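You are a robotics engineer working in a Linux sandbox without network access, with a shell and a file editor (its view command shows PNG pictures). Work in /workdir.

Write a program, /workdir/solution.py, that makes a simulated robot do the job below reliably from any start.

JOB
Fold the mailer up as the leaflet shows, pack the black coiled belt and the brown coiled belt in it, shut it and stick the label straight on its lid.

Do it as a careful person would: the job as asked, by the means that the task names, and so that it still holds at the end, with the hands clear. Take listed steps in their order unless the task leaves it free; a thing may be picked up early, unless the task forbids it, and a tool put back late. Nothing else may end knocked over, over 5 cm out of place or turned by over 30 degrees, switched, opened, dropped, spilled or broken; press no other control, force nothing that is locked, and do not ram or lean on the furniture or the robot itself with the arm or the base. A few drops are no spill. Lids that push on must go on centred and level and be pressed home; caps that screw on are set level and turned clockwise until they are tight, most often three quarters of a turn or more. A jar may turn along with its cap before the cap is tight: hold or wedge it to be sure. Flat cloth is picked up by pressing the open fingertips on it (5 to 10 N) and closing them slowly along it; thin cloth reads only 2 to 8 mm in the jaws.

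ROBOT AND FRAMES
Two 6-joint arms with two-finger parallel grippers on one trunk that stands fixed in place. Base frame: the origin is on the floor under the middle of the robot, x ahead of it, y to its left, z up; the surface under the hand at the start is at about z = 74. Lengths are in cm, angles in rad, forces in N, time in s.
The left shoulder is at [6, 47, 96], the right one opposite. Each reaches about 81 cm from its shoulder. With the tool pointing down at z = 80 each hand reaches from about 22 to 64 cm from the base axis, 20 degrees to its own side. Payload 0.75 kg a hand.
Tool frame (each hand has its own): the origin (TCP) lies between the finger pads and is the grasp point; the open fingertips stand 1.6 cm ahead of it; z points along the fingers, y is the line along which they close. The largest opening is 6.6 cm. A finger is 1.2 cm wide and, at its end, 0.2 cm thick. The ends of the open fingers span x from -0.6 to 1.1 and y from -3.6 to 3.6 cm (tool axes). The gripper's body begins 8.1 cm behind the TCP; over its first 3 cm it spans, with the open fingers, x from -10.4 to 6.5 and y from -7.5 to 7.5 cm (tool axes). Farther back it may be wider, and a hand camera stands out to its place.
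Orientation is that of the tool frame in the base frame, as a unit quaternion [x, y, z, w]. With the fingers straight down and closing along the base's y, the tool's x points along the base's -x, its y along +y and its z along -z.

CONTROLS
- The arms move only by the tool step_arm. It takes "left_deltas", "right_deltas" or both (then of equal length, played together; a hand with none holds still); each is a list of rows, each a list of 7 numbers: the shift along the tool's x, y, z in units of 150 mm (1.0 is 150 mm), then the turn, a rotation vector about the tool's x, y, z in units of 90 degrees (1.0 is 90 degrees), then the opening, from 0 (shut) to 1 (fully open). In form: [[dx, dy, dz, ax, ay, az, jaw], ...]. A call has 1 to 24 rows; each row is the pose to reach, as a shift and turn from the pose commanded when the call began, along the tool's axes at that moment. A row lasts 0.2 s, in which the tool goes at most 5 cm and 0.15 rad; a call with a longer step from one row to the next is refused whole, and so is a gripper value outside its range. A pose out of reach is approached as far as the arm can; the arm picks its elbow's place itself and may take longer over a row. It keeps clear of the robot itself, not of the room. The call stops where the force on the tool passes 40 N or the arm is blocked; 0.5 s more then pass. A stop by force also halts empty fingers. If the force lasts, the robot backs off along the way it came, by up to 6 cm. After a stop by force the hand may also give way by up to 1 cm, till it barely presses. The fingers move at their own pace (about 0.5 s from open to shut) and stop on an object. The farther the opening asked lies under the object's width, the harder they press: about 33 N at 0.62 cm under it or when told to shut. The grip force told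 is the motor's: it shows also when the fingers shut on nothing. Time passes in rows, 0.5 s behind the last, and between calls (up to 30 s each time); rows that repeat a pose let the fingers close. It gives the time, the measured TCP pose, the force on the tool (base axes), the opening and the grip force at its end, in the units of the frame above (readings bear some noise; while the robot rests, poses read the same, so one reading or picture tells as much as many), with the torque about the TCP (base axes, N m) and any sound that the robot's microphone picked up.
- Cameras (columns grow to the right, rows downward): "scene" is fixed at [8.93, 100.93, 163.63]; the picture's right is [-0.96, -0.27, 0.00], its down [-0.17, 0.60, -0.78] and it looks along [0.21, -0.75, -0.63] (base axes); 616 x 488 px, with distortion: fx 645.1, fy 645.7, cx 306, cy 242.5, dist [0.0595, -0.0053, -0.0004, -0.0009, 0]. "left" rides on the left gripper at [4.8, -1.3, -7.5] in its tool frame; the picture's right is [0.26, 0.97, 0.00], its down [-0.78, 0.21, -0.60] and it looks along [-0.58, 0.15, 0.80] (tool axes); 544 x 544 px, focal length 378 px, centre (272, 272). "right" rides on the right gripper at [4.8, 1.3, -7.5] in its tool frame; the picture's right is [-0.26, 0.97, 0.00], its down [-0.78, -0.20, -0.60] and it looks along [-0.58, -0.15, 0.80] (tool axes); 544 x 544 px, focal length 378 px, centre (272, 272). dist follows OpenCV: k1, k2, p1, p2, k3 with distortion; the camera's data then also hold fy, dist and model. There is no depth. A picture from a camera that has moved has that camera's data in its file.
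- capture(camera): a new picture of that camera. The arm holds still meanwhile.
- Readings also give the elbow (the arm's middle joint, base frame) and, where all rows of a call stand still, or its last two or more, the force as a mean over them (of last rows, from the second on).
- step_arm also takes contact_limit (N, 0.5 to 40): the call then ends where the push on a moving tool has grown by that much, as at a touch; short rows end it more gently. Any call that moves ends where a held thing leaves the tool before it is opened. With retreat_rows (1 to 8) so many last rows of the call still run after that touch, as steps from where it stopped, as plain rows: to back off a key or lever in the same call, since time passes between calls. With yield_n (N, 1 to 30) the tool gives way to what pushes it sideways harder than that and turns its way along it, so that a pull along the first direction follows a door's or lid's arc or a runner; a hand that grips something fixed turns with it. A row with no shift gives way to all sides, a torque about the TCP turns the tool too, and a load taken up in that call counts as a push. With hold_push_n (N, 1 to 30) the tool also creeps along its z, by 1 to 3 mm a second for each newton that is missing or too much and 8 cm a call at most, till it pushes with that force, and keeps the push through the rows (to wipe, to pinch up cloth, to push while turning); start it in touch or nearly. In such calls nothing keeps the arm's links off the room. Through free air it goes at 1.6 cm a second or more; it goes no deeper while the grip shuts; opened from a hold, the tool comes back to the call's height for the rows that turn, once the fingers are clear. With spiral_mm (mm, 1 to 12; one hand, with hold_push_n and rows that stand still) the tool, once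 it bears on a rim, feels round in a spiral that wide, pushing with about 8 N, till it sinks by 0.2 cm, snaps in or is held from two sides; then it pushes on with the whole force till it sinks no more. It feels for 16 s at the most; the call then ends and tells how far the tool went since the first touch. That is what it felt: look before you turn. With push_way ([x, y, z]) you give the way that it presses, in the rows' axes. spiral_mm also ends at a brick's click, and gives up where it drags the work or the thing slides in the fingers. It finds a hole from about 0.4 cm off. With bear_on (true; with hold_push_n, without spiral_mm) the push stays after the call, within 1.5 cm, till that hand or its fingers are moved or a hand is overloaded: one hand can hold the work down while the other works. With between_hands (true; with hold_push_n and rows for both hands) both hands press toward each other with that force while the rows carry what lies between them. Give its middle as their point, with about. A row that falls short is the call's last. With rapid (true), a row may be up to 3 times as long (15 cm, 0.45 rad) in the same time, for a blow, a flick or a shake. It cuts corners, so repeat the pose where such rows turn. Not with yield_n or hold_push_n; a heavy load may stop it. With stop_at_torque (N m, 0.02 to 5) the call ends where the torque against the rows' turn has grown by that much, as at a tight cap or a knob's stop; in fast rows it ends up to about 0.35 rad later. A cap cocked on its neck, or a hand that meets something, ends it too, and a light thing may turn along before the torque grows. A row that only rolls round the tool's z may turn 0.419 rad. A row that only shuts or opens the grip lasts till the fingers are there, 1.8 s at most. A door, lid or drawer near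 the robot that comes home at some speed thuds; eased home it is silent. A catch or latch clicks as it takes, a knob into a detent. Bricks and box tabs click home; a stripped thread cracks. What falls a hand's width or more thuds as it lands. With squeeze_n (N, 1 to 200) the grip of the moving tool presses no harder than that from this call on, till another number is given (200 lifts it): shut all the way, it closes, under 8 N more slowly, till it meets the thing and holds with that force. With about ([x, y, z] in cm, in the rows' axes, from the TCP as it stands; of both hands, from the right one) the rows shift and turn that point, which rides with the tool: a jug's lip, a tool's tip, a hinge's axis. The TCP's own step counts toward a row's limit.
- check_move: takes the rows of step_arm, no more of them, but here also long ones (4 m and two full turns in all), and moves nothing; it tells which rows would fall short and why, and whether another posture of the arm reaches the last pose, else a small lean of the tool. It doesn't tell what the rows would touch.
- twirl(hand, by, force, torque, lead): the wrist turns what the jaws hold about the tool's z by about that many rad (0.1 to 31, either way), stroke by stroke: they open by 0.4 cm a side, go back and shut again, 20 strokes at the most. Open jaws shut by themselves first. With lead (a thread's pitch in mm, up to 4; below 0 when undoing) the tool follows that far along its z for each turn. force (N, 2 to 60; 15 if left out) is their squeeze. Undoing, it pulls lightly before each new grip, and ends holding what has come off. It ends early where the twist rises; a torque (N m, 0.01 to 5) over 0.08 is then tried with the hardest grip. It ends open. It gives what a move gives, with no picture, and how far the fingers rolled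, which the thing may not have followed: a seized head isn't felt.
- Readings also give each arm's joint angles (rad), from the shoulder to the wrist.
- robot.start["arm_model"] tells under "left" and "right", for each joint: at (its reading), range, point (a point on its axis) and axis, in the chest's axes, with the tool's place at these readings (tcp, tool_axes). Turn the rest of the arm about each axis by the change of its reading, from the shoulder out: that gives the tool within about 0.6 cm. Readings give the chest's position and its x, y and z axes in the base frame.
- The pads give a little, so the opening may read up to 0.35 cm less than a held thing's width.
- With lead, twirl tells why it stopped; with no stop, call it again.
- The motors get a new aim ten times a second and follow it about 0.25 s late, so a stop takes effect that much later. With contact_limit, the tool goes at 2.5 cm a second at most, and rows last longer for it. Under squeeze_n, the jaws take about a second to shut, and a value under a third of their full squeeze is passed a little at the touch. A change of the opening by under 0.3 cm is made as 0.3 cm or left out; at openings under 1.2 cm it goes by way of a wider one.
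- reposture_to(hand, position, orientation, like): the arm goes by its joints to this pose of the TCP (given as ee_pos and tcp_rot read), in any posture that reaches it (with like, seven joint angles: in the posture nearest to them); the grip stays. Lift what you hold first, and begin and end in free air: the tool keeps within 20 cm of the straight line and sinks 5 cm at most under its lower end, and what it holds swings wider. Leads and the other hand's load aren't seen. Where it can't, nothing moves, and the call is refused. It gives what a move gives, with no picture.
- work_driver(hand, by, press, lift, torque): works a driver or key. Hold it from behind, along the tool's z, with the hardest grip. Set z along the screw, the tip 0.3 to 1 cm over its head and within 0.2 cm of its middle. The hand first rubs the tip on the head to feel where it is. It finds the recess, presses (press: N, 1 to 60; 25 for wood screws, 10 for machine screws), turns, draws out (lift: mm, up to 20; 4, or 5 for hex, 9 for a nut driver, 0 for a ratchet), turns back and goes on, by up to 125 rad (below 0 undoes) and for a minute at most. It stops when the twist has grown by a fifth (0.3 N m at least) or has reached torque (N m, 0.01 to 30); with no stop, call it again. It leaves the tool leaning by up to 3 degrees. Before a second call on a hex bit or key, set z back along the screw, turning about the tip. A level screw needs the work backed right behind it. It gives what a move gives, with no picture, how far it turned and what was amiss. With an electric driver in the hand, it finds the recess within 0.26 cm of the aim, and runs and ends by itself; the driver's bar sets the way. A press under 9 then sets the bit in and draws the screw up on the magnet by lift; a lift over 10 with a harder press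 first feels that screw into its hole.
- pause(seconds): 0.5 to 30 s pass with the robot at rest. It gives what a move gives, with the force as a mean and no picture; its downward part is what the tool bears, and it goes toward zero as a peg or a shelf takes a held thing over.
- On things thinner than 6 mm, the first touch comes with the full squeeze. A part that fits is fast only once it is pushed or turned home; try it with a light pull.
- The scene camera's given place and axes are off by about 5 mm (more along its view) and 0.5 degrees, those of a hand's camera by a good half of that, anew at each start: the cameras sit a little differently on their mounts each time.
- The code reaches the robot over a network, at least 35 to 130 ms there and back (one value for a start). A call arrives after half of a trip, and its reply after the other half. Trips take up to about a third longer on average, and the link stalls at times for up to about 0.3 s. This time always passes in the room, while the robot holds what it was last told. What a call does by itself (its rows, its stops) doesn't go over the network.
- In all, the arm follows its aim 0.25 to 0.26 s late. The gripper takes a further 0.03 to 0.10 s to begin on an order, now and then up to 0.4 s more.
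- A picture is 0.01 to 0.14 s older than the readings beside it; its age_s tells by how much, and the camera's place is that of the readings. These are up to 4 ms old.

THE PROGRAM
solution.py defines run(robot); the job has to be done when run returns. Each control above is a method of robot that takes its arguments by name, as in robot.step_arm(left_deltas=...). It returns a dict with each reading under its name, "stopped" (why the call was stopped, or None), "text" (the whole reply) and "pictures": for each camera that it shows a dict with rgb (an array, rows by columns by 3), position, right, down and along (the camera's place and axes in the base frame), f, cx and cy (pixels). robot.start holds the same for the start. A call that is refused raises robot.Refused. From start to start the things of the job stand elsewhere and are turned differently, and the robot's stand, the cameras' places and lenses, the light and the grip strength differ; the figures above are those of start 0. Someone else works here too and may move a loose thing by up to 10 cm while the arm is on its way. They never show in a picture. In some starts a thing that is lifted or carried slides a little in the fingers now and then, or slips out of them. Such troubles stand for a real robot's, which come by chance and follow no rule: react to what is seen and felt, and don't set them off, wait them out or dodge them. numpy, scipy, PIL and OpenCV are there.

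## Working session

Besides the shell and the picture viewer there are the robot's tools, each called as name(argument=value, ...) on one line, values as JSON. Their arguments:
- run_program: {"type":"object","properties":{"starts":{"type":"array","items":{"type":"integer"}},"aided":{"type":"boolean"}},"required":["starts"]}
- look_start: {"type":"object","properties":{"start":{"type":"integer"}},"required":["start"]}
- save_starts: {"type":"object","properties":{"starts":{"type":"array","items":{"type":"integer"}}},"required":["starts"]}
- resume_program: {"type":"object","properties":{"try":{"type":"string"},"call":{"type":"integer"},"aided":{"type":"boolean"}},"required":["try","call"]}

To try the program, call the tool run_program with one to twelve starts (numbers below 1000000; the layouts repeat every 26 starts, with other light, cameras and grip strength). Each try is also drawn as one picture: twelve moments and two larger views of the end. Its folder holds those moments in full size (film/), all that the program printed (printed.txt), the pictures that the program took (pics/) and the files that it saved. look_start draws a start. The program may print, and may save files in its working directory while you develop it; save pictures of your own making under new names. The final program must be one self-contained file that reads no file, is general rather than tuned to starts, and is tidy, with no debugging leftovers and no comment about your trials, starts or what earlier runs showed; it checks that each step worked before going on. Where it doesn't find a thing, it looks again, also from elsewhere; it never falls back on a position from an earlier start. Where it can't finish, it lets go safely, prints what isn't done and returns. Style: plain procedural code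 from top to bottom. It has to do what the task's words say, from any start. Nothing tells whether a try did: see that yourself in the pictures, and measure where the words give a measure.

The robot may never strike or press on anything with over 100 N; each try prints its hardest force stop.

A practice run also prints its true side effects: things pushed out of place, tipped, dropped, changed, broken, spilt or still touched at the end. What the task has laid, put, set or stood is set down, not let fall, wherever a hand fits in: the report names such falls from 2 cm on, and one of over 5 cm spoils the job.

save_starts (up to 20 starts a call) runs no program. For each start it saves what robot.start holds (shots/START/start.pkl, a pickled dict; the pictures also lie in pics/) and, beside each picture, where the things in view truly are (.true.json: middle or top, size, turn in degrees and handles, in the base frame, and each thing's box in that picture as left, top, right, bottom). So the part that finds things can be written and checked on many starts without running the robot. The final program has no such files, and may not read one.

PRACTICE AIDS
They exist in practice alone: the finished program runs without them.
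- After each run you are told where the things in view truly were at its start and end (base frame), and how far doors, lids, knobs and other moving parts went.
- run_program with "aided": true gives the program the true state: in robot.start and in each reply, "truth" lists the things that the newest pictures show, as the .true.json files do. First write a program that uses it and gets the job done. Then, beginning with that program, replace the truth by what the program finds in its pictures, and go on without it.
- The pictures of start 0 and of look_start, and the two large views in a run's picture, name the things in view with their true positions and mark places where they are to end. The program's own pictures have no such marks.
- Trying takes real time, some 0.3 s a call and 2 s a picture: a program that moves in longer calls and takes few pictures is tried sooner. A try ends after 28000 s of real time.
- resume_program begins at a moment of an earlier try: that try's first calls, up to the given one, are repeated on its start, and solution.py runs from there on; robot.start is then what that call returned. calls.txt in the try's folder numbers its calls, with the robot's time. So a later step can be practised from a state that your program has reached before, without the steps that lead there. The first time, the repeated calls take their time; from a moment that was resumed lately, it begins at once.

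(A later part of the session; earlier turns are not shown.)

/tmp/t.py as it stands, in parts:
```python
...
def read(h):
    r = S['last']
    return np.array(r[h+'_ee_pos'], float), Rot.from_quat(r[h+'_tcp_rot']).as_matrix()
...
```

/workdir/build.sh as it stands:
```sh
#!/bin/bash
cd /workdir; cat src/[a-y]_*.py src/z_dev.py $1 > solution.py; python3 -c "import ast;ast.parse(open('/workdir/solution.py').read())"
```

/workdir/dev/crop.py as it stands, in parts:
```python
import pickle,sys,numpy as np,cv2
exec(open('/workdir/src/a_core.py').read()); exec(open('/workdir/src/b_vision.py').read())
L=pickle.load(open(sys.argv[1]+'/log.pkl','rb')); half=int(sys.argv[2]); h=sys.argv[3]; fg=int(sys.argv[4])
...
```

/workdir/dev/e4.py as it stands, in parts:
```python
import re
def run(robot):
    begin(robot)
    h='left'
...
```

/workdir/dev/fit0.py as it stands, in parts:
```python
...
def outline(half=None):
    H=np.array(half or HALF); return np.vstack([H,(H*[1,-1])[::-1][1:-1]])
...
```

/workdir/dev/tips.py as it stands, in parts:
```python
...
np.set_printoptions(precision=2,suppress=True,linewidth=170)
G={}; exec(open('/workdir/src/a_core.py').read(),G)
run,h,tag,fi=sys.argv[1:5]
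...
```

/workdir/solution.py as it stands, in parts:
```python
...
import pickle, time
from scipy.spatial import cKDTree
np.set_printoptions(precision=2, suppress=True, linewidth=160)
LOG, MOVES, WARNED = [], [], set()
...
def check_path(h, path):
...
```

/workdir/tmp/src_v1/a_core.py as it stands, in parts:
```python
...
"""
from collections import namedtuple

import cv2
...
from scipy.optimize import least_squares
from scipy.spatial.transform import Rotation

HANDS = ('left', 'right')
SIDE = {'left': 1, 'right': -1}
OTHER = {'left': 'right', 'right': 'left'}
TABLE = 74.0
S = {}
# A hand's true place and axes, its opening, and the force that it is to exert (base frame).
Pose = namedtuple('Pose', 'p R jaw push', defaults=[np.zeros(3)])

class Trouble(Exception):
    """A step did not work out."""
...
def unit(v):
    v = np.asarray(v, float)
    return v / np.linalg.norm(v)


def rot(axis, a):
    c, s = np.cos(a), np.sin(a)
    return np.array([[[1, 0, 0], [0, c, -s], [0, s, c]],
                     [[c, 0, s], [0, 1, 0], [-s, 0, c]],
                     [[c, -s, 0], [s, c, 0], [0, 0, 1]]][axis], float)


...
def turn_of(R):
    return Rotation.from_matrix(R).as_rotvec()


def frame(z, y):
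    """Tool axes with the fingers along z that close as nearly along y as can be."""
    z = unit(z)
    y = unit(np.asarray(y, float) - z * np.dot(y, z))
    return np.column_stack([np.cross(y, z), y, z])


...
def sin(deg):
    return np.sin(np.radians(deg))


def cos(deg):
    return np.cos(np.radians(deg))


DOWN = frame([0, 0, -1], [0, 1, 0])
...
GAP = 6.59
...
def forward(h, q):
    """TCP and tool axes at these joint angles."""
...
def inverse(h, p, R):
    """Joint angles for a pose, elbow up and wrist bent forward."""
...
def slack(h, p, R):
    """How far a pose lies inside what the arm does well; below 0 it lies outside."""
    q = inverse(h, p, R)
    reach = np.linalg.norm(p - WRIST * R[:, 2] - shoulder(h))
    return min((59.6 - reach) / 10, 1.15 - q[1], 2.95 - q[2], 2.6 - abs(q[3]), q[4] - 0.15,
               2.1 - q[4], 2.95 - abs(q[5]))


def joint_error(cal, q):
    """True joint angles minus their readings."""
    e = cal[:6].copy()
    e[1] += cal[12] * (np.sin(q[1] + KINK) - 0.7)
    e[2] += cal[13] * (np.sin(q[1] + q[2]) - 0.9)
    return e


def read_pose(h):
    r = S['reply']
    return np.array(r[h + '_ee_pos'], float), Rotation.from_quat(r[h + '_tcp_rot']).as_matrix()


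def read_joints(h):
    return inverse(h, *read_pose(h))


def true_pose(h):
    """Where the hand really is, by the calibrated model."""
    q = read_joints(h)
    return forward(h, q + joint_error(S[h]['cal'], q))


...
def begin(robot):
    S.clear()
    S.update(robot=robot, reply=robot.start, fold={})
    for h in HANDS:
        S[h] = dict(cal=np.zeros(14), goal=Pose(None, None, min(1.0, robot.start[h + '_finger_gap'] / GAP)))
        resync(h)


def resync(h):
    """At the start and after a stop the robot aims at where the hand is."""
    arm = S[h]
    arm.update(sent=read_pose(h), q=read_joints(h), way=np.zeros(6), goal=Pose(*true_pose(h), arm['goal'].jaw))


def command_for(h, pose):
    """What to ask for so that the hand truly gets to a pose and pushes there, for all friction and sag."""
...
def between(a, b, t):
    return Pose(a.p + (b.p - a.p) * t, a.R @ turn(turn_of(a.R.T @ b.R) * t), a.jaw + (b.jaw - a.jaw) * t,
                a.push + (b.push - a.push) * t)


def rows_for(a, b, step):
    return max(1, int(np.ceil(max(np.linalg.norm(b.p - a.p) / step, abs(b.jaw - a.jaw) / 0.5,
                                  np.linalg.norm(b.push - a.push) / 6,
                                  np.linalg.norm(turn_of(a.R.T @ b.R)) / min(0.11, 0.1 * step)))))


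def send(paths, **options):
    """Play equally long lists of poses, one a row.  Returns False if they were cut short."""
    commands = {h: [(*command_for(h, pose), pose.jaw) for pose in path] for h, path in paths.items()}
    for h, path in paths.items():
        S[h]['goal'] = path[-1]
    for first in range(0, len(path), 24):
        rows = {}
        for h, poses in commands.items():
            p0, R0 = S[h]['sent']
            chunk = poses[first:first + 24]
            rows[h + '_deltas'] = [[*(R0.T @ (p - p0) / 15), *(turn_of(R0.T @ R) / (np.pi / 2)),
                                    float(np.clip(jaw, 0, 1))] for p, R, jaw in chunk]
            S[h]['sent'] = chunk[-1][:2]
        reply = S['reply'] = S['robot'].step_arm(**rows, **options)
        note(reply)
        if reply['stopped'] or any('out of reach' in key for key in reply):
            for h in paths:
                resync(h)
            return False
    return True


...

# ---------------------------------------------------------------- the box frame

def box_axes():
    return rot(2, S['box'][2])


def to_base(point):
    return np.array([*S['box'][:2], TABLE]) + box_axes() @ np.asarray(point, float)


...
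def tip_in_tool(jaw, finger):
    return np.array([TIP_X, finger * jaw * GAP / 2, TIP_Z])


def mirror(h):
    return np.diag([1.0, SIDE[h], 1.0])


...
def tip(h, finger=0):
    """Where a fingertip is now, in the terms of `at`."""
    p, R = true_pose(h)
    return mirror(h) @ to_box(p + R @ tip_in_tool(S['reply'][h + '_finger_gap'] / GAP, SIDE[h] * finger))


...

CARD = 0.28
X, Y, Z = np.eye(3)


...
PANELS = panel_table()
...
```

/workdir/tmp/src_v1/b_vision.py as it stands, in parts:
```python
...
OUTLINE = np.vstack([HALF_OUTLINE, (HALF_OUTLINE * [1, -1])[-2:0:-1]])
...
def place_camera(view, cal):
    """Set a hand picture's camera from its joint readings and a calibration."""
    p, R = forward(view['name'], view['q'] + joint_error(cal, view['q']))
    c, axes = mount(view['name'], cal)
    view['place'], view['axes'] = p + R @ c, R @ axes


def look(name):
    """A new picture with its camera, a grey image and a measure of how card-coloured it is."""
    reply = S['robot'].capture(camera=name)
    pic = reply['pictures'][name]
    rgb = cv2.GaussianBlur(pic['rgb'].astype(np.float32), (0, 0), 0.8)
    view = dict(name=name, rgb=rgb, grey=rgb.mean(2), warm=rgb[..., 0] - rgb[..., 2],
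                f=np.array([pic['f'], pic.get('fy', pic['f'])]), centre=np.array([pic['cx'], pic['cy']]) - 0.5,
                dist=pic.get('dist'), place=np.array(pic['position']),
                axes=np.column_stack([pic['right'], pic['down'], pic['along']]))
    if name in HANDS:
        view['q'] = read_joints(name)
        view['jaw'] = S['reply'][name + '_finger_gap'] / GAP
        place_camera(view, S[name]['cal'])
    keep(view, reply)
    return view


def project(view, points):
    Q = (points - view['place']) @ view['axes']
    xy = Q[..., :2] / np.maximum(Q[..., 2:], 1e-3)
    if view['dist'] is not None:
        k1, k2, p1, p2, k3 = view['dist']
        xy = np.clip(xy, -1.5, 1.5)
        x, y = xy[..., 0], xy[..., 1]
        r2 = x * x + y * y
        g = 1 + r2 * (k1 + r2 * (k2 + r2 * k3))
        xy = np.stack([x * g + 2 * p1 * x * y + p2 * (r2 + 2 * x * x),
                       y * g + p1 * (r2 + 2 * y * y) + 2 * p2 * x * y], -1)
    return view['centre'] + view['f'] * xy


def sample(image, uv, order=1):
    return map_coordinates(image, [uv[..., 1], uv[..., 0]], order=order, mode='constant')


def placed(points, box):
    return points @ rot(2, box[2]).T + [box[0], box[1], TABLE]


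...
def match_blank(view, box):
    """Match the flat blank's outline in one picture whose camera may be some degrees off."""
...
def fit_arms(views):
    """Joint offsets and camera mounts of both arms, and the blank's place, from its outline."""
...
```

```bash
cd /workdir && cp -r src tmp/src_v2 && python3 - <<'E'
s=open('src/a_core.py').read()
s=s.replace("from collections import namedtuple\n","import re\nfrom collections import namedtuple\n").replace("from scipy.spatial.transform import Rotation","from scipy.spatial import cKDTree\nfrom scipy.spatial.transform import Rotation")
s=s.replace("TABLE = 74.0\nS = {}\n","TABLE = 74.0\nX, Y, Z = np.eye(3)\nS = {}\n").replace("CARD = 0.28\nX, Y, Z = np.eye(3)\n","CARD = 0.28\n")
s=s.replace('''    """Where the hand really is, by the calibrated model."""
''','''    """Where the hand really is, by the calibrated model."""
    if 'rehearsal' in S:
        return S[h]['goal'][:2]
''')
s=s.replace('''    S.update(robot=robot, reply=robot.start, fold={})
    for h in HANDS:
        S[h] = dict(cal=np.zeros(14), goal=Pose(None, None, min(1.0, robot.start[h + '_finger_gap'] / GAP)))
''','''    S.update(robot=robot, reply=robot.start, fold=dict.fromkeys(PANELS, 0.0), white={}, belts={})
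    for h in HANDS:
        S[h] = dict(cal=np.zeros(14), goal=Pose(None, None, 1.0), holds=None)
''')
a=s.index("def send(paths"); b=s.index("# ---------------------------------------------------------------- the box frame")
s=s[:a]+'''def send(paths, options):
    """Play lists of up to 24 poses, one a row.  Returns why they were cut short, if so, and the rows played."""
    commands, rows = {}, {}
    for h, path in paths.items():
        p0, R0 = S[h]['sent']
        commands[h] = [command_for(h, pose) for pose in path]
        rows[h + '_deltas'] = [[*(R0.T @ (p - p0) / 15), *(turn_of(R0.T @ R) / (np.pi / 2)),
                                float(np.clip(pose.jaw, 0, 1))] for (p, R), pose in zip(commands[h], path)]
    reply = S['reply'] = S['robot'].step_arm(**rows, **options)
    short = {key.split()[0]: str(reply[key]) for key in reply if 'out of reach' in key}
    cut = reply['stopped'] or ' '.join(short.values())
    row = re.search(r'row (\\d+)', cut)
    played = min(int(row.group(1)), len(path)) if row else len(path)
    for h in paths:
        S[h].update(sent=commands[h][played - 1], goal=paths[h][played - 1])
    for h in HANDS:
        if reply['stopped'] or h in short:
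            resync(h)
    return cut, played


def move(step=3.0, rest=0, options=None, **ways):
    """Lead one hand or both through poses, by at most `step` cm a row, and stay for `rest` rows."""
    ways = {h: way if isinstance(way, list) else [way] for h, way in ways.items()}
    legs = max(len(way) for way in ways.values())
    ways = {h: [S[h]['goal']] + way + [way[-1]] * (legs - len(way)) for h, way in ways.items()}
    paths = {h: [] for h in ways}
    for k in range(legs):
        n = max(rows_for(way[k], way[k + 1], step) for way in ways.values())
        for h, way in ways.items():
            paths[h] += [between(way[k], way[k + 1], (i + 1) / n) for i in range(n)]
    for h, path in paths.items():
        path += [path[-1]] * rest
    if 'rehearsal' in S:
        for h, path in paths.items():
            S['rehearsal'] += [(h, pose) for pose in path]
            S[h]['goal'] = path[-1]
        return
    for first in range(0, len(path), 24):
        idle = {h: S[h]['goal'] for h in HANDS if h not in paths and np.any(S[h]['goal'].push)}
        cut, played = send({h: path[first:first + 24] for h, path in paths.items()}, options or {})
        if cut:
            return go_on(cut, {h: path[first + played - 1:] for h, path in paths.items()}, idle, step, options)


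def go_on(cut, paths, idle, step, options):
    """A stop takes the push off a resting hand too: put it back, and carry on if the cause is harmless."""
    stopped = S['reply']['stopped']
    if stopped and idle:
        move(**idle)
    if stopped and 'left the tool' not in stopped:
        raise Trouble(cut)
    if not stopped and any(rows_for(S[h]['goal'], path[0]._replace(push=np.zeros(3)), 1.5) > 1
                           for h, path in paths.items()):
        raise Trouble(cut)
    if all(len(path) > 1 for path in paths.values()):
        move(step, 0, options, **{h: path[1:] for h, path in paths.items()})


def wait(seconds):
    if 'rehearsal' not in S:
        S['reply'] = S['robot'].pause(seconds=seconds)


def gap(h):
    return S['reply'][h + '_finger_gap']


'''+s[b:]
s=s.replace("tip_in_tool(S['reply'][h + '_finger_gap'] / GAP, SIDE[h] * finger))","tip_in_tool(S[h]['goal'].jaw, SIDE[h] * finger))")
open('src/a_core.py','w').write(s)

s=open('src/b_vision.py').read()
a=s.index("def look(name)"); b=s.index("def project(")
s=s[:a]+'''def white_of(rgb):
    """A camera's colour cast, from the bright and nearly grey parts of a picture."""
    pixels = rgb.reshape(-1, 3)[::7]
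    grey = pixels.mean(1)
    tint = pixels[(grey > np.percentile(grey, 55)) & (pixels.max(1) < 250)]
    tint = tint / tint.mean(1, keepdims=True)
    warmth = tint[:, 0] - tint[:, 2]
    return np.median(tint[warmth < np.percentile(warmth, 10) + 0.1], 0)


def view_of(name, pic):
    """A picture with its camera, a grey image and a measure of how card-coloured it is."""
    rgb = cv2.GaussianBlur(pic['rgb'].astype(np.float32), (0, 0), 0.8)
    if name not in S['white']:
        S['white'][name] = white_of(rgb)
    rgb = rgb / S['white'][name]
    return dict(name=name, rgb=rgb, grey=rgb.mean(2), warm=rgb[..., 0] - rgb[..., 2],
                f=np.array([pic['f'], pic.get('fy', pic['f'])]), centre=np.array([pic['cx'], pic['cy']]) - 0.5,
                dist=pic.get('dist'), place=np.array(pic['position']),
                axes=np.column_stack([pic['right'], pic['down'], pic['along']]))


def look(name):
    view = view_of(name, S['robot'].capture(camera=name)['pictures'][name])
    if name in HANDS:
        view['q'] = read_joints(name)
        place_camera(view, S[name]['cal'])
    elif 'scene' in S:
        view['place'], view['axes'] = S['scene']
    return view


'''+s[b:]
s=s.replace("    return points @ rot(2, box[2]).T + [box[0], box[1], TABLE]","    return np.asarray(points, float) @ rot(2, box[2]).T + [box[0], box[1], TABLE]")
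open('src/b_vision.py','w').write(s)
E
cat > src/c_setup.py <<'E'
# ---------------------------------------------------------------- getting ready

MAP_STEP = 0.5
MAP = np.stack([*np.meshgrid(np.arange(5, 90, MAP_STEP), np.arange(-60, 75, MAP_STEP), indexing='ij'),
                np.full((170, 270), TABLE)], -1)


def park_pose(h):
    return Pose(np.array([27.0, 36.0 * SIDE[h], 101.0]), DOWN, 1.0)


def viewing_pose(target, distance, lean, roll):
    """A pose whose camera looks at a point, the fingers leaning by (x, y) and rolled."""
    R = frame([lean[0], lean[1], -1], [-sin(roll), cos(roll), 0])
    return Pose(target - R @ (np.array([4.8, 0, -7.5]) + distance * unit([-0.42, 0, 0.9])), R, 1.0)


def overview():
    """Pictures of the whole table from high above."""
    views = []
    for h, s in SIDE.items():
        for x, y, lean in ((38, 4, (-0.2, -0.45)), (58, 18, (0.05, -0.3)), (42, 38, (-0.25, 0))):
            move(step=4, **{h: viewing_pose(np.array([x, s * y, TABLE]), 44, (lean[0], s * lean[1]), 0)})
            views.append(look(h))
        move(step=4, **{h: park_pose(h)})
    return views + [look('scene')]


def card_and_table(view):
    """Masks of the pixels that are card-coloured and of those that are as pale as the table."""
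    share = view['warm'] / (view['grey'] + 20)
    return ((share > 0.2) & (share < 0.8) & (view['grey'] > 30),
            (abs(share) < 0.12) & (view['grey'] > 0.45 * np.percentile(view['grey'], 90)))


def mapped(view, image):
    """An image as it falls on the table."""
    ahead = (MAP - view['place']) @ view['axes'][:, 2] > 1
    return sample(image.astype(np.float32), project(view, MAP)) * ahead


def find_blank(views):
    """The rough place of the flat blank, or None."""
    card, table = (sum(mapped(view, card_and_table(view)[k]) for view in views) for k in (0, 1))
    evidence = np.pad(((card - table) / (card + table + 0.3)).astype(np.float32), 60)
    best = (0.35, None)
    for yaw in np.radians(np.arange(-180, 180, 3)):
        shape = np.zeros((121, 121), np.float32)
        corners = np.int32((OUTLINE @ rot(2, yaw)[:2, :2].T / MAP_STEP + 60.5)[:, ::-1])
        cv2.polylines(shape, [corners], True, -1, 12)
        cv2.fillPoly(shape, [corners], 1)
        score = cv2.matchTemplate(evidence, shape, cv2.TM_CCORR) / abs(shape).sum()
        i, j = np.unravel_index(score.argmax(), score.shape)
        if score[i, j] > best[0]:
            best = (score[i, j], np.r_[MAP[i, j, :2], yaw])
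    return best[1]


def calibration_poses(h):
    """Some well spread poses from which the hand sees much of the blank's outline."""
    rng = np.random.default_rng(0)
    poses = []
    for _ in range(8000):
        target = to_base([rng.uniform(-3, 16), rng.uniform(-11, 11), 0])
        pose = viewing_pose(target, rng.uniform(20, 32), rng.uniform(-0.7, 0.7, 2), rng.uniform(-100, 100))
        p, R = pose[:2]
        if (86 < p[2] < 98 and 27 < p[0] < 50 and (p - 20 * R[:, 2])[0] > 26 and slack(h, p, R) > 0.15
                and abs(inverse(h, p, R)[3]) < 1.3):
            poses.append(pose)
    if len(poses) < 20:
        raise Trouble('the mailer lies out of reach')
    joints = np.array([inverse(h, pose.p, pose.R) for pose in poses[:250]]) * [2, 2, 1.5, 1, 1, 0.6]
    chosen = [int(np.argmin(np.linalg.norm(joints - joints.mean(0), axis=1)))]
    while len(chosen) < 7:
        chosen.append(int(np.argmax(np.linalg.norm(joints[:, None] - joints[chosen], axis=2).min(1))))
    return [poses[i] for i in sorted(chosen, key=lambda i: joints[i, 5])]


def calibrate():
    """Learn how each hand and its camera really sit, from pictures of the blank.  True if they all agree."""
    views = []
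    for h in HANDS:
        for pose in calibration_poses(h):
            move(step=4, **{h: pose})
            views.append(look(h))
            views[-1]['match'] = match_blank(views[-1], S['box'])
        move(step=4, **{h: park_pose(h)})
    if any(sum(v['name'] == h and v['match'] is not None for v in views) < 4 for h in HANDS):
        return False
    misfit = fit_arms(views)
    print('calibrated', round(misfit, 2), [0 if v['match'] is None else len(v['match'][0]) for v in views])
    for h in HANDS:
        S[h]['goal'] = Pose(*forward(h, S[h]['q'] + joint_error(S[h]['cal'], S[h]['q'])), 1.0)
    return misfit < 1.5
E
mkdir -p tmp/old && mv src/d_hold.py src/e_fold.py src/f_shut.py tmp/old/
cat > src/z_dev.py <<'E'


# ================================================================ development hooks
import pickle, sys, copy
np.set_printoptions(precision=2, suppress=True, linewidth=160)
LOG, MOVES, WARNED = [], [], set()
NAMES = {'front': 'front wall', 'back': 'back wall', 'lid': 'lid', 'tuck': 'tuck flap'}
for _h in HANDS:
    NAMES.update({_h + ' ' + a: _h + ' ' + b for a, b in (('front ear', 'front ear'), ('back ear', 'back ear'), ('wing', 'lid wing'), ('outer', 'outer wall'), ('top', 'wall top'), ('inner', 'inner wall'))})
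def dry(): return 'DRY' in globals()
_PLAIN = {'move', 'send', 'go_on', 'look', 'tag', 'warn', 'run', '<module>', 'ensure', '<lambda>', '<listcomp>', '<dictcomp>', 'capture', 'step_arm', 'pause', 'check_path', 'bend', 'check_fold', 'observe', '_note', 'main'}
def tag(n=2):
    f = sys._getframe(1); names = []
    while f:
        if f.f_globals is globals() and f.f_code.co_name not in _PLAIN and not f.f_code.co_name.startswith('_'): names.append(f.f_code.co_name)
        f = f.f_back
    return '/'.join(names[:n][::-1])
def warn(kind, who, *rest):
    key = (kind, who, tag(3))
    if key not in WARNED: print('  !!', kind, tag(3), who, *rest)
    WARNED.add(key)
class Spy:
    def __init__(s, robot): s.r = robot; s.start = robot.start; s.Refused = robot.Refused; s.n = 0; s.last = None
    def _note(s, reply):
        s.n += 1; s.last = reply
        if reply.get('truth'): S['truth'] = reply['truth']
        for k in reply:
            if k not in s.start and not any(w in k for w in ('mean force', 'joints allow', 'truth', 'stops so far')):
                print('  **', tag(), 't=%.0f' % reply['time_s'], k[:32], ':', str(reply[k])[:70])
        return reply
    def capture(s, **k): return s._note(s.r.capture(**k))
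    def step_arm(s, **k): return s._note(s.r.step_arm(**k))
    def pause(s, **k): return s._note(s.r.pause(**k))
_begin, _look, _send = begin, look, send
def begin(robot): _begin(Spy(robot))
def look(name):
    view = _look(name); reply = S['robot'].last
    if not dry():
        LOG.append(dict(name=name, jpg=cv2.imencode('.jpg', reply['pictures'][name]['rgb'], [cv2.IMWRITE_JPEG_QUALITY, 96, cv2.IMWRITE_JPEG_SAMPLING_FACTOR, cv2.IMWRITE_JPEG_SAMPLING_FACTOR_444])[1], pic={k: v for k, v in reply['pictures'][name].items() if k != 'rgb'},
                    view={k: v for k, v in view.items() if k not in ('rgb', 'grey', 'warm')}, fold=dict(S['fold']), white=S['white'][name], call=S['robot'].n,
                    truth=reply.get('truth'), box=np.array(S.get('box', [0, 0, 0])), tag=tag(3), t=S['reply']['time_s'], hands={h: (*true_pose(h), gap(h) / GAP) for h in HANDS}))
    return view
def send(paths, options):
    if dry() and 'check_path' in globals():
        for h, path in paths.items(): check_path(h, path)
    out = _send(paths, options); reply = S['reply']
    MOVES.append({h: dict(sent=S[h]['sent'], read=read_pose(h), F=reply[h+'_contact_force'], gap=gap(h), goal=tuple(S[h]['goal']), true=true_pose(h), stopped=out[0], tag=tag(3), t=reply['time_s'], moved=h in paths, box=np.array(S.get('box', [0, 0, 0])), call=S['robot'].n) for h in HANDS})
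    return out
def T():
    return {t['name']: t for t in S.get('truth') or S['robot'].start.get('truth') or []}
def now(name):
    return T().get('mailer ' + NAMES[name], {}).get('now', np.nan)
def true_box():
    m = T()['mailer']; return np.array([*m['centre'][:2], np.radians(m['yaw'] + 90)])
def short(n): return ''.join(w[0] for w in n.split()) if ' ' in n else n
def force(h):
    return mirror(h) @ box_axes().T @ np.array(S['reply'][h + '_contact_force'])
def save_state(name):
    d = {k: (dict(v, goal=tuple(v['goal'])) if k in HANDS else v) for k, v in S.items() if k not in ('robot', 'reply')}
    d['calls'] = S['robot'].n
    pickle.dump(d, open(name + '.pkl', 'wb'))
def load_state(path):
    S.update(pickle.load(open(path, 'rb')))
    S['robot'].n = S.pop('calls')
    for h in HANDS: S[h]['goal'] = Pose(*S[h]['goal'])
def dump():
    if not dry(): pickle.dump(LOG, open('log.pkl', 'wb')); pickle.dump(MOVES, open('moves.pkl', 'wb'))
E
cat > dev/f1.py <<'E'
def run(robot):
    begin(robot)
    move(step=4,left=park_pose('left'),right=park_pose('right'))
    views=overview()
    if dry():
        return
    S['box']=find_blank(views); t=true_box(); print('rough',(S['box']-t)*[1,1,57.3])
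    ok=calibrate(); print(ok,(S['box']-t)*[1,1,57.3])
    save_state('cal'); dump()
E
./build.sh dev/f1.py && python3 - <<'E'
import numpy as np
np.set_printoptions(precision=2,suppress=True)
G={}; exec(open('/workdir/solution.py').read(),G)
for x, y, lean in ((38, 4, (-0.2, -0.45)), (58, 18, (0.05, -0.3)), (42, 38, (-0.25, 0))):
    p=G['viewing_pose'](np.array([x,y,74.]),44,lean,0); print(p.p,G['slack']('left',p.p,p.R),G['inverse']('left',p.p,p.R))
import pickle
for k in range(26):
    st=pickle.load(open('/workdir/shots/%d/start.pkl'%k,'rb')); G['S'].update(white={})
    vs=[G['view_of'](n,p) for n,p in st['pictures'].items()]
    b=G['find_blank'](vs)
    import json
    m=[t for t in json.load(open('/workdir/shots/%d/pics/000_scene.true.json'%k))['things'] if t['name']=='mailer']
    print(k,None if b is None else (b*[1,1,57.3]-([*m[0]['centre'][:2],m[0]['yaw']+90] if m else 0)),*[G['S']['white'][n] for n in G['S']['white']], st['left_ee_pos'],st['right_ee_pos'])
E
```

```text
[ 30.27  17.07 105.75] 0.7106579193802458 [-0.67 -0.02  1.67 -0.45  1.39 -0.65]
[ 42.66  27.29 104.28] 0.744320593144081 [-0.37  0.08  1.56 -0.26  1.36 -0.33]
[ 36.46  38.   108.75] 0.2175370309239104 [-0.25  0.02  1.48 -0.06  1.88 -0.26]
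0 [ 1.3 -2.2 -1. ] [0.99 1.01 1.01] [1.01 1.02 0.97] [0.98 1.01 1.01] [31.13, 16.82, 105.71] [33.75, -10.14, 101.28]
1 [-0.5  0.1  1. ] [0.99 1.02 0.99] [1.   1.02 0.98] [1.01 1.01 0.98] [38.59, 15.53, 97.73] [32.8, -12.96, 105.66]
2 [-0.5 -0.6  2. ] [1.03 1.03 0.94] [1.   1.02 0.98] [1.02 1.02 0.96] [37.6, 18.1, 100.13] [34.38, -7.72, 98.94]
3 [-1.   0.7 -1. ] [1.   1.01 0.99] [1.   1.01 1.  ] [1.   1.01 0.99] [37.2, 24.14, 101.65] [27.82, -7.64, 105.5]
4 [ 1.7  0.  -1. ] [0.99 1.   1.  ] [1.01 1.   0.99] [1. 1. 1.] [30.87, 17.21, 106.83] [28.41, -5.07, 104.52]
5 [ 0.4 -0.4  4. ] [1.08 1.01 0.91] [1.06 1.02 0.92] [1.06 1.02 0.92] [36.95, 19.37, 97.63] [39.54, -13.05, 97.33]
6 [-1.4  0.3 -1. ] [1.01 1.   0.98] [1.03 1.   0.97] [1.01 1.01 0.98] [32.72, 13.35, 105.96] [32.22, -14.29, 99.33]
7 [ 1.7 -0.2 -1. ] [1.01 1.02 0.97] [0.99 1.02 0.98] [1.02 1.02 0.96] [33.1, 32.51, 100.21] [28.82, 1.38, 103.75]
8 [-0.3 -0.4  1. ] [1.02 1.01 0.97] [1.   1.   0.99] [1.02 1.01 0.97] [32.28, 14.23, 101.47] [34.19, -8.48, 99.68]
9 [-0.2  0.6  1. ] [1.02 1.01 0.97] [1.   1.01 0.99] [0.99 1.01 1.  ] [38.61, 25.63, 104.64] [27.23, -9.53, 105.49]
10 [-0.2 -0.5  1. ] [1.01 1.01 0.98] [1.07 1.   0.92] [1.05 1.01 0.94] [32.17, 14.49, 99.84] [32.67, -13.35, 100.33]
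11 [ 0.4  0.1 -6. ] [0.99 1.01 1.  ] [1.01 1.   0.99] [0.98 1.   1.03] [31.34, 16.3, 106.14] [27.65, -8.22, 106.58]
12 [ 0.3  0.1 -1. ] [1.03 1.01 0.96] [1.06 1.   0.94] [0.99 1.01 1.  ] [30.92, 17.2, 107.45] [28.38, -5.32, 105.2]
13 [-0.5 -1.7 -0. ] [0.98 1.01 1.01] [1.   1.01 0.99] [1.02 1.   0.98] [43.91, 40.59, 99.55] [34.47, -6.86, 97.7]
14 [1.  0.7 1. ] [1.03 1.01 0.96] [1.03 1.01 0.96] [1.02 1.01 0.98] [34.73, 23.19, 101.65] [28.78, -1.48, 103.96]
15 [ 1.1 -0.7 -1. ] [1.02 1.02 0.96] [1.01 1.02 0.97] [1.02 1.02 0.96] [40.65, 33.89, 107.44] [35.28, -0.51, 98.13]
16 [-0.5 -0.5  2. ] [1.02 1.   0.97] [1.02 1.01 0.97] [1.04 1.   0.96] [39.19, 20.53, 101.87] [34.48, -7.18, 100.43]
17 [0.9 0.4 2. ] [1.06 1.01 0.93] [1.05 1.02 0.92] [1.05 1.01 0.93] [42.33, 33.9, 101.25] [28.6, -3.14, 104.75]
18 [ 1.5 -0.5  3. ] [1.04 1.01 0.95] [1.03 1.   0.96] [1.03 1.02 0.96] [38.03, 24.88, 102.31] [28.8, -2.35, 103.82]
19 [ 0.4 -1.2  2. ] [0.99 1.02 0.99] [0.95 1.02 1.04] [1.02 1.03 0.95] [34.9, 40.52, 100.73] [35.06, -2.43, 97.12]
20 [ 0.2 -0.1  0. ] [1. 1. 1.] [0.98 1.01 1.01] [1.   1.01 0.99] [38.08, 22.76, 103.24] [27.36, -9.08, 107.46]
21 [ 0.5 -0.8  1. ] [1. 1. 1.] [0.98 1.   1.02] [0.98 1.01 1.02] [35.15, 34.3, 99.76] [28.83, -0.97, 106.6]
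22 [0.7 0.  2. ] [1.03 1.02 0.94] [1.   1.03 0.97] [1.05 1.02 0.93] [35.2, 22.55, 107.71] [28.65, -2.63, 94.84]
23 [ 0.4 -0.4 -1. ] [0.98 1.01 1.01] [1.   1.01 0.99] [1.01 1.01 0.98] [36.9, 19.52, 98.73] [33.99, -9.14, 100.91]
24 [-0.6 -2.3  0. ] [0.99 1.01 1.  ] [1.   1.01 0.99] [1.02 1.01 0.97] [31.6, 33.49, 104.52] [28.75, -2.03, 101.73]
25 [-1.7 -0.9 -0. ] [0.99 1.02 1.  ] [0.99 1.01 1.  ] [0.99 1.02 1.  ] [34.27, 8.27, 101.07] [44.68, -31.82, 99.8]
```

```bash
cd /workdir && cat > dev/f1.py <<'E'
def run(robot):
    begin(robot)
    S['box']=find_blank([view_of(n,p) for n,p in robot.start['pictures'].items()]); t=true_box()
    move(step=4,left=park_pose('left'),right=park_pose('right'))
    ok=calibrate(); print(ok,(S['box']-t)*[1,1,57.3],(true_box()-t)*[1,1,57.3])
    views=overview()
    save_state('cal'); dump()
E
./build.sh dev/f1.py
```

```text
(no output)
```

run_program(starts=[0,2,5,8,12,14,21,22,25,6], aided=true)

```text
start 0: the program crashed; ended at 7 s after 3 calls; force stops 0; side effects: none; picture: runs/070_start0/film.png
truly, at the start (base frame, cm): mailer middle [28.7, 4.7, 74.1], turned -110.0 degrees; coiled belt middle [27.4, 33.0, 74.9], turned -168.0 degrees; mailer inside top [29.1, 4.6, 74.3], turned -110.0 degrees; coiled belt middle [59.0, 10.9, 74.9], turned 33.0 degrees; label middle [38.0, -30.9, 81.5], turned -101.0 degrees; mailer right back ear middle [32.4, -8.1, 74.1], turned to 0.0 degrees (shut 90.0, open 0.0); mailer right lid wing middle [40.4, -10.1, 74.1], turned to 0.0 degrees (shut 90.0, open 0.0); mailer right outer wall middle [24.6, -6.3, 74.1], turned to -0.0 degrees (shut 90.0, open 0.0); mailer right wall top middle [23.5, -9.4, 74.1], turned to -0.0 degrees (shut 90.0, open 0.0); mailer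 right inner wall middle [22.4, -12.4, 74.1], turned to -0.0 degrees (shut 90.0, open 0.0); mailer back wall middle [36.3, 1.9, 74.1], turned to -0.0 degrees (shut 90.0, open 0.0); mailer lid middle [43.8, -0.9, 74.1], turned to -0.0 degrees (shut 90.0, open 0.0); mailer left outer wall middle [32.9, 15.8, 74.1], turned to -0.0 degrees (shut 90.0, open 0.0); mailer left wall top middle [34.0, 18.8, 74.1], turned to -0.0 degrees (shut 90.0, open 0.0); mailer left front ear middle [25.0, 17.6, 74.1], turned to -0.0 degrees (shut 90.0, open 0.0); mailer left inner wall middle [35.1, 21.8, 74.1], turned to -0.0 degrees (shut 90.0, open 0.0)
truly, at the end (base frame, cm): mailer middle [28.7, 4.7, 74.1], turned -110.0 degrees; coiled belt middle [27.4, 33.0, 74.9], turned -168.0 degrees; mailer inside top [29.1, 4.6, 74.3], turned -110.0 degrees; coiled belt middle [59.0, 10.9, 74.9], turned 33.0 degrees; label middle [38.0, -30.9, 81.5], turned -101.0 degrees; mailer right lid wing middle [40.4, -10.1, 74.1], turned to 0.0 degrees (shut 90.0, open 0.0); mailer right back ear middle [32.4, -8.1, 74.1], turned to 0.0 degrees (shut 90.0, open 0.0); mailer lid middle [43.8, -0.9, 74.1], turned to -0.0 degrees (shut 90.0, open 0.0); mailer back wall middle [36.3, 1.9, 74.1], turned to -0.0 degrees (shut 90.0, open 0.0); mailer tuck flap middle [50.9, -3.5, 74.1], turned to -0.0 degrees (shut 90.0, open 0.0); mailer right outer wall middle [24.6, -6.3, 74.1], turned to -0.0 degrees (shut 90.0, open 0.0); mailer right wall top middle [23.5, -9.4, 74.1], turned to -0.0 degrees (shut 90.0, open 0.0); mailer right inner wall middle [22.4, -12.4, 74.1], turned to -0.0 degrees (shut 90.0, open 0.0); mailer left lid wing middle [47.2, 8.3, 74.1], turned to 0.0 degrees (shut 90.0, open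 0.0); mailer left back ear middle [39.9, 12.0, 74.1], turned to 0.0 degrees (shut 90.0, open 0.0); label feeder middle [42.2, -31.7, 77.7], turned -101.0 degrees
truly, parts that move: mailer right back ear turns from 90 (shut) to 0 (open) degrees: 0 at the start, 0 to 0 on the way, 0 at the end; mailer right lid wing turns from 90 (shut) to 0 (open) degrees: 0 at the start, 0 to 0 on the way, 0 at the end; mailer right outer wall turns from 90 (shut) to 0 (open) degrees: -0 at the start, -0 to -0 on the way, -0 at the end; mailer right wall top turns from 90 (shut) to 0 (open) degrees: -0 at the start, -0 to -0 on the way, -0 at the end; mailer right inner wall turns from 90 (shut) to 0 (open) degrees: -0 at the start, -0 to -0 on the way, -0 at the end; mailer back wall turns from 90 (shut) to 0 (open) degrees: -0 at the start, -0 to -0 on the way, -0 at the end; mailer lid turns from 90 (shut) to 0 (open) degrees: -0 at the start, -0 to -0 on the way, -0 at the end; mailer left outer wall turns from 90 (shut) to 0 (open) degrees: -0 at the start, -0 to -0 on the way, -0 at the end
Traceback (most recent call last):
  File "solution.py", line 709, in run
    ok=calibrate(); print(ok,(S['box']-t)*[1,1,57.3],(true_box()-t)*[1,1,57.3])
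  File "solution.py", line 628, in calibrate
    views.append(look(h))
                 ~~~~^^^
  File "solution.py", line 674, in look
    view = _look(name); reply = S['robot'].last
  File "solution.py", line 395, in look
    view = view_of(name, S['robot'].capture(camera=name)['pictures'][name])
                         ~~~~~~~~~~~~~~~~~~^^^^^^^^^^^^^
  File "solution.py", line 668, in capture
    def capture(s, **k): return s._note(s.r.capture(**k))
                                ~~~~~~~^^^^^^^^^^^^^^^^^^
  File "solution.py", line 666, in _note
    print('  **', tag(), 't=%.0f' % reply['time_s'], k[:32], ':', str(reply[k])[:70])
                                    ~~~~~^^^^^^^^^^
KeyError: 'time_s'

start 2: the program crashed; ended at 7 s after 3 calls; force stops 0; side effects: none; picture: runs/070_start2/film.png
truly, at the start (base frame, cm): mailer middle [25.0, 2.1, 74.1], turned -92.0 degrees; coiled belt middle [50.4, 24.0, 74.9], turned 82.0 degrees; mailer inside top [25.4, 2.1, 74.3], turned -92.0 degrees; coiled belt middle [40.7, 21.7, 74.9], turned 128.0 degrees; label middle [32.5, -27.9, 81.5], turned -67.0 degrees; mailer right back ear middle [32.6, -8.9, 74.1], turned to 0.0 degrees (shut 90.0, open 0.0); mailer right lid wing middle [40.7, -8.2, 74.1], turned to 0.0 degrees (shut 90.0, open 0.0); mailer back wall middle [33.1, 1.9, 74.1], turned to -0.0 degrees (shut 90.0, open 0.0); mailer right outer wall middle [24.6, -9.7, 74.1], turned to -0.0 degrees (shut 90.0, open 0.0); mailer left back ear middle [33.3, 12.6, 74.1], turned to 0.0 degrees (shut 90.0, open 0.0); mailer left lid wing middle [41.4, 11.4, 74.1], turned to 0.0 degrees (shut 90.0, open 0.0); mailer right wall top middle [24.5, -13.0, 74.1], turned to -0.0 degrees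 (shut 90.0, open 0.0); mailer lid middle [41.0, 1.6, 74.1], turned to -0.0 degrees (shut 90.0, open 0.0); mailer right inner wall middle [24.4, -16.2, 74.1], turned to -0.0 degrees (shut 90.0, open 0.0); label feeder middle [36.4, -26.2, 77.7], turned -67.0 degrees; mailer left inner wall middle [25.6, 20.4, 74.1], turned to -0.0 degrees (shut 90.0, open 0.0)
truly, at the end (base frame, cm): mailer middle [25.0, 2.1, 74.1], turned -92.0 degrees; coiled belt middle [50.4, 24.0, 74.9], turned 82.0 degrees; mailer inside top [25.4, 2.1, 74.3], turned -92.0 degrees; coiled belt middle [40.7, 21.7, 74.9], turned 128.0 degrees; label middle [32.5, -27.9, 81.5], turned -67.0 degrees; mailer right lid wing middle [40.7, -8.2, 74.1], turned to 0.0 degrees (shut 90.0, open 0.0); mailer right back ear middle [32.6, -8.9, 74.1], turned to 0.0 degrees (shut 90.0, open 0.0); mailer back wall middle [33.1, 1.9, 74.1], turned to -0.0 degrees (shut 90.0, open 0.0); mailer lid middle [41.0, 1.6, 74.1], turned to -0.0 degrees (shut 90.0, open 0.0); mailer right outer wall middle [24.6, -9.7, 74.1], turned to -0.0 degrees (shut 90.0, open 0.0); mailer tuck flap middle [48.6, 1.4, 74.1], turned to -0.0 degrees (shut 90.0, open 0.0); mailer right wall top middle [24.5, -13.0, 74.1], turned to -0.0 degrees (shut 90.0, open 0.0); mailer right inner wall middle [24.4, -16.2, 74.1], turned to -0.0 degrees (shut 90.0, open 0.0); mailer left lid wing middle [41.4, 11.4, 74.1], turned to 0.0 degrees (shut 90.0, open 0.0); mailer left back ear middle [33.3, 12.6, 74.1], turned to 0.0 degrees (shut 90.0, open 0.0); label feeder middle [36.4, -26.2, 77.7], turned -67.0 degrees
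truly, parts that move: mailer right back ear turns from 90 (shut) to 0 (open) degrees: 0 at the start, 0 to 0 on the way, 0 at the end; mailer right lid wing turns from 90 (shut) to 0 (open) degrees: 0 at the start, 0 to 0 on the way, 0 at the end; mailer back wall turns from 90 (shut) to 0 (open) degrees: -0 at the start, -0 to -0 on the way, -0 at the end; mailer right outer wall turns from 90 (shut) to 0 (open) degrees: -0 at the start, -0 to -0 on the way, -0 at the end; mailer left back ear turns from 90 (shut) to 0 (open) degrees: 0 at the start, 0 to 0 on the way, 0 at the end; mailer left lid wing turns from 90 (shut) to 0 (open) degrees: 0 at the start, 0 to 0 on the way, 0 at the end; mailer right wall top turns from 90 (shut) to 0 (open) degrees: -0 at the start, -0 to -0 on the way, -0 at the end; mailer lid turns from 90 (shut) to 0 (open) degrees: -0 at the start, -0 to -0 on the way, -0 at the end
Traceback (most recent call last):
  File "solution.py", line 709, in run
    ok=calibrate(); print(ok,(S['box']-t)*[1,1,57.3],(true_box()-t)*[1,1,57.3])
  File "solution.py", line 628, in calibrate
    views.append(look(h))
                 ~~~~^^^
  File "solution.py", line 674, in look
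    view = _look(name); reply = S['robot'].last
  File "solution.py", line 395, in look
    view = view_of(name, S['robot'].capture(camera=name)['pictures'][name])
                         ~~~~~~~~~~~~~~~~~~^^^^^^^^^^^^^
  File "solution.py", line 668, in capture
    def capture(s, **k): return s._note(s.r.capture(**k))
                                ~~~~~~~^^^^^^^^^^^^^^^^^^
  File "solution.py", line 666, in _note
    print('  **', tag(), 't=%.0f' % reply['time_s'], k[:32], ':', str(reply[k])[:70])
                                    ~~~~~^^^^^^^^^^
KeyError: 'time_s'

start 5: the program crashed; ended at 7 s after 3 calls; force stops 0; side effects: none; picture: runs/070_start5/film.png
truly, at the start (base frame, cm): mailer middle [34.6, -2.6, 74.1], turned -73.0 degrees; coiled belt middle [48.4, 22.2, 74.9], turned 87.0 degrees; mailer inside top [35.0, -2.4, 74.3], turned -73.0 degrees; coiled belt middle [68.5, 34.0, 74.9], turned 136.0 degrees; label middle [54.5, -35.3, 81.5], turned -95.0 degrees; mailer right outer wall middle [38.0, -13.9, 74.1], turned to -0.0 degrees (shut 90.0, open 0.0); mailer right wall top middle [38.9, -17.0, 74.1], turned to -0.0 degrees (shut 90.0, open 0.0); mailer right back ear middle [45.3, -10.6, 74.1], turned to 0.0 degrees (shut 90.0, open 0.0); mailer right inner wall middle [39.8, -20.1, 74.1], turned to -0.0 degrees (shut 90.0, open 0.0); mailer left inner wall middle [29.3, 15.0, 74.1], turned to -0.0 degrees (shut 90.0, open 0.0); mailer right front ear middle [30.0, -15.1, 74.1], turned to -0.0 degrees (shut 90.0, open 0.0); mailer left back ear middle [39.1, 10.0, 74.1], turned to 0.0 degrees (shut 90.0, open 0.0); mailer left wall top middle [30.2, 11.9, 74.1], turned to -0.0 degrees (shut 90.0, open 0.0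); mailer left outer wall middle [31.2, 8.7, 74.1], turned to -0.0 degrees (shut 90.0, open 0.0); mailer left lid wing middle [47.1, 11.5, 74.1], turned to 0.0 degrees (shut 90.0, open 0.0); mailer back wall middle [42.3, -0.2, 74.1], turned to -0.0 degrees (shut 90.0, open 0.0)
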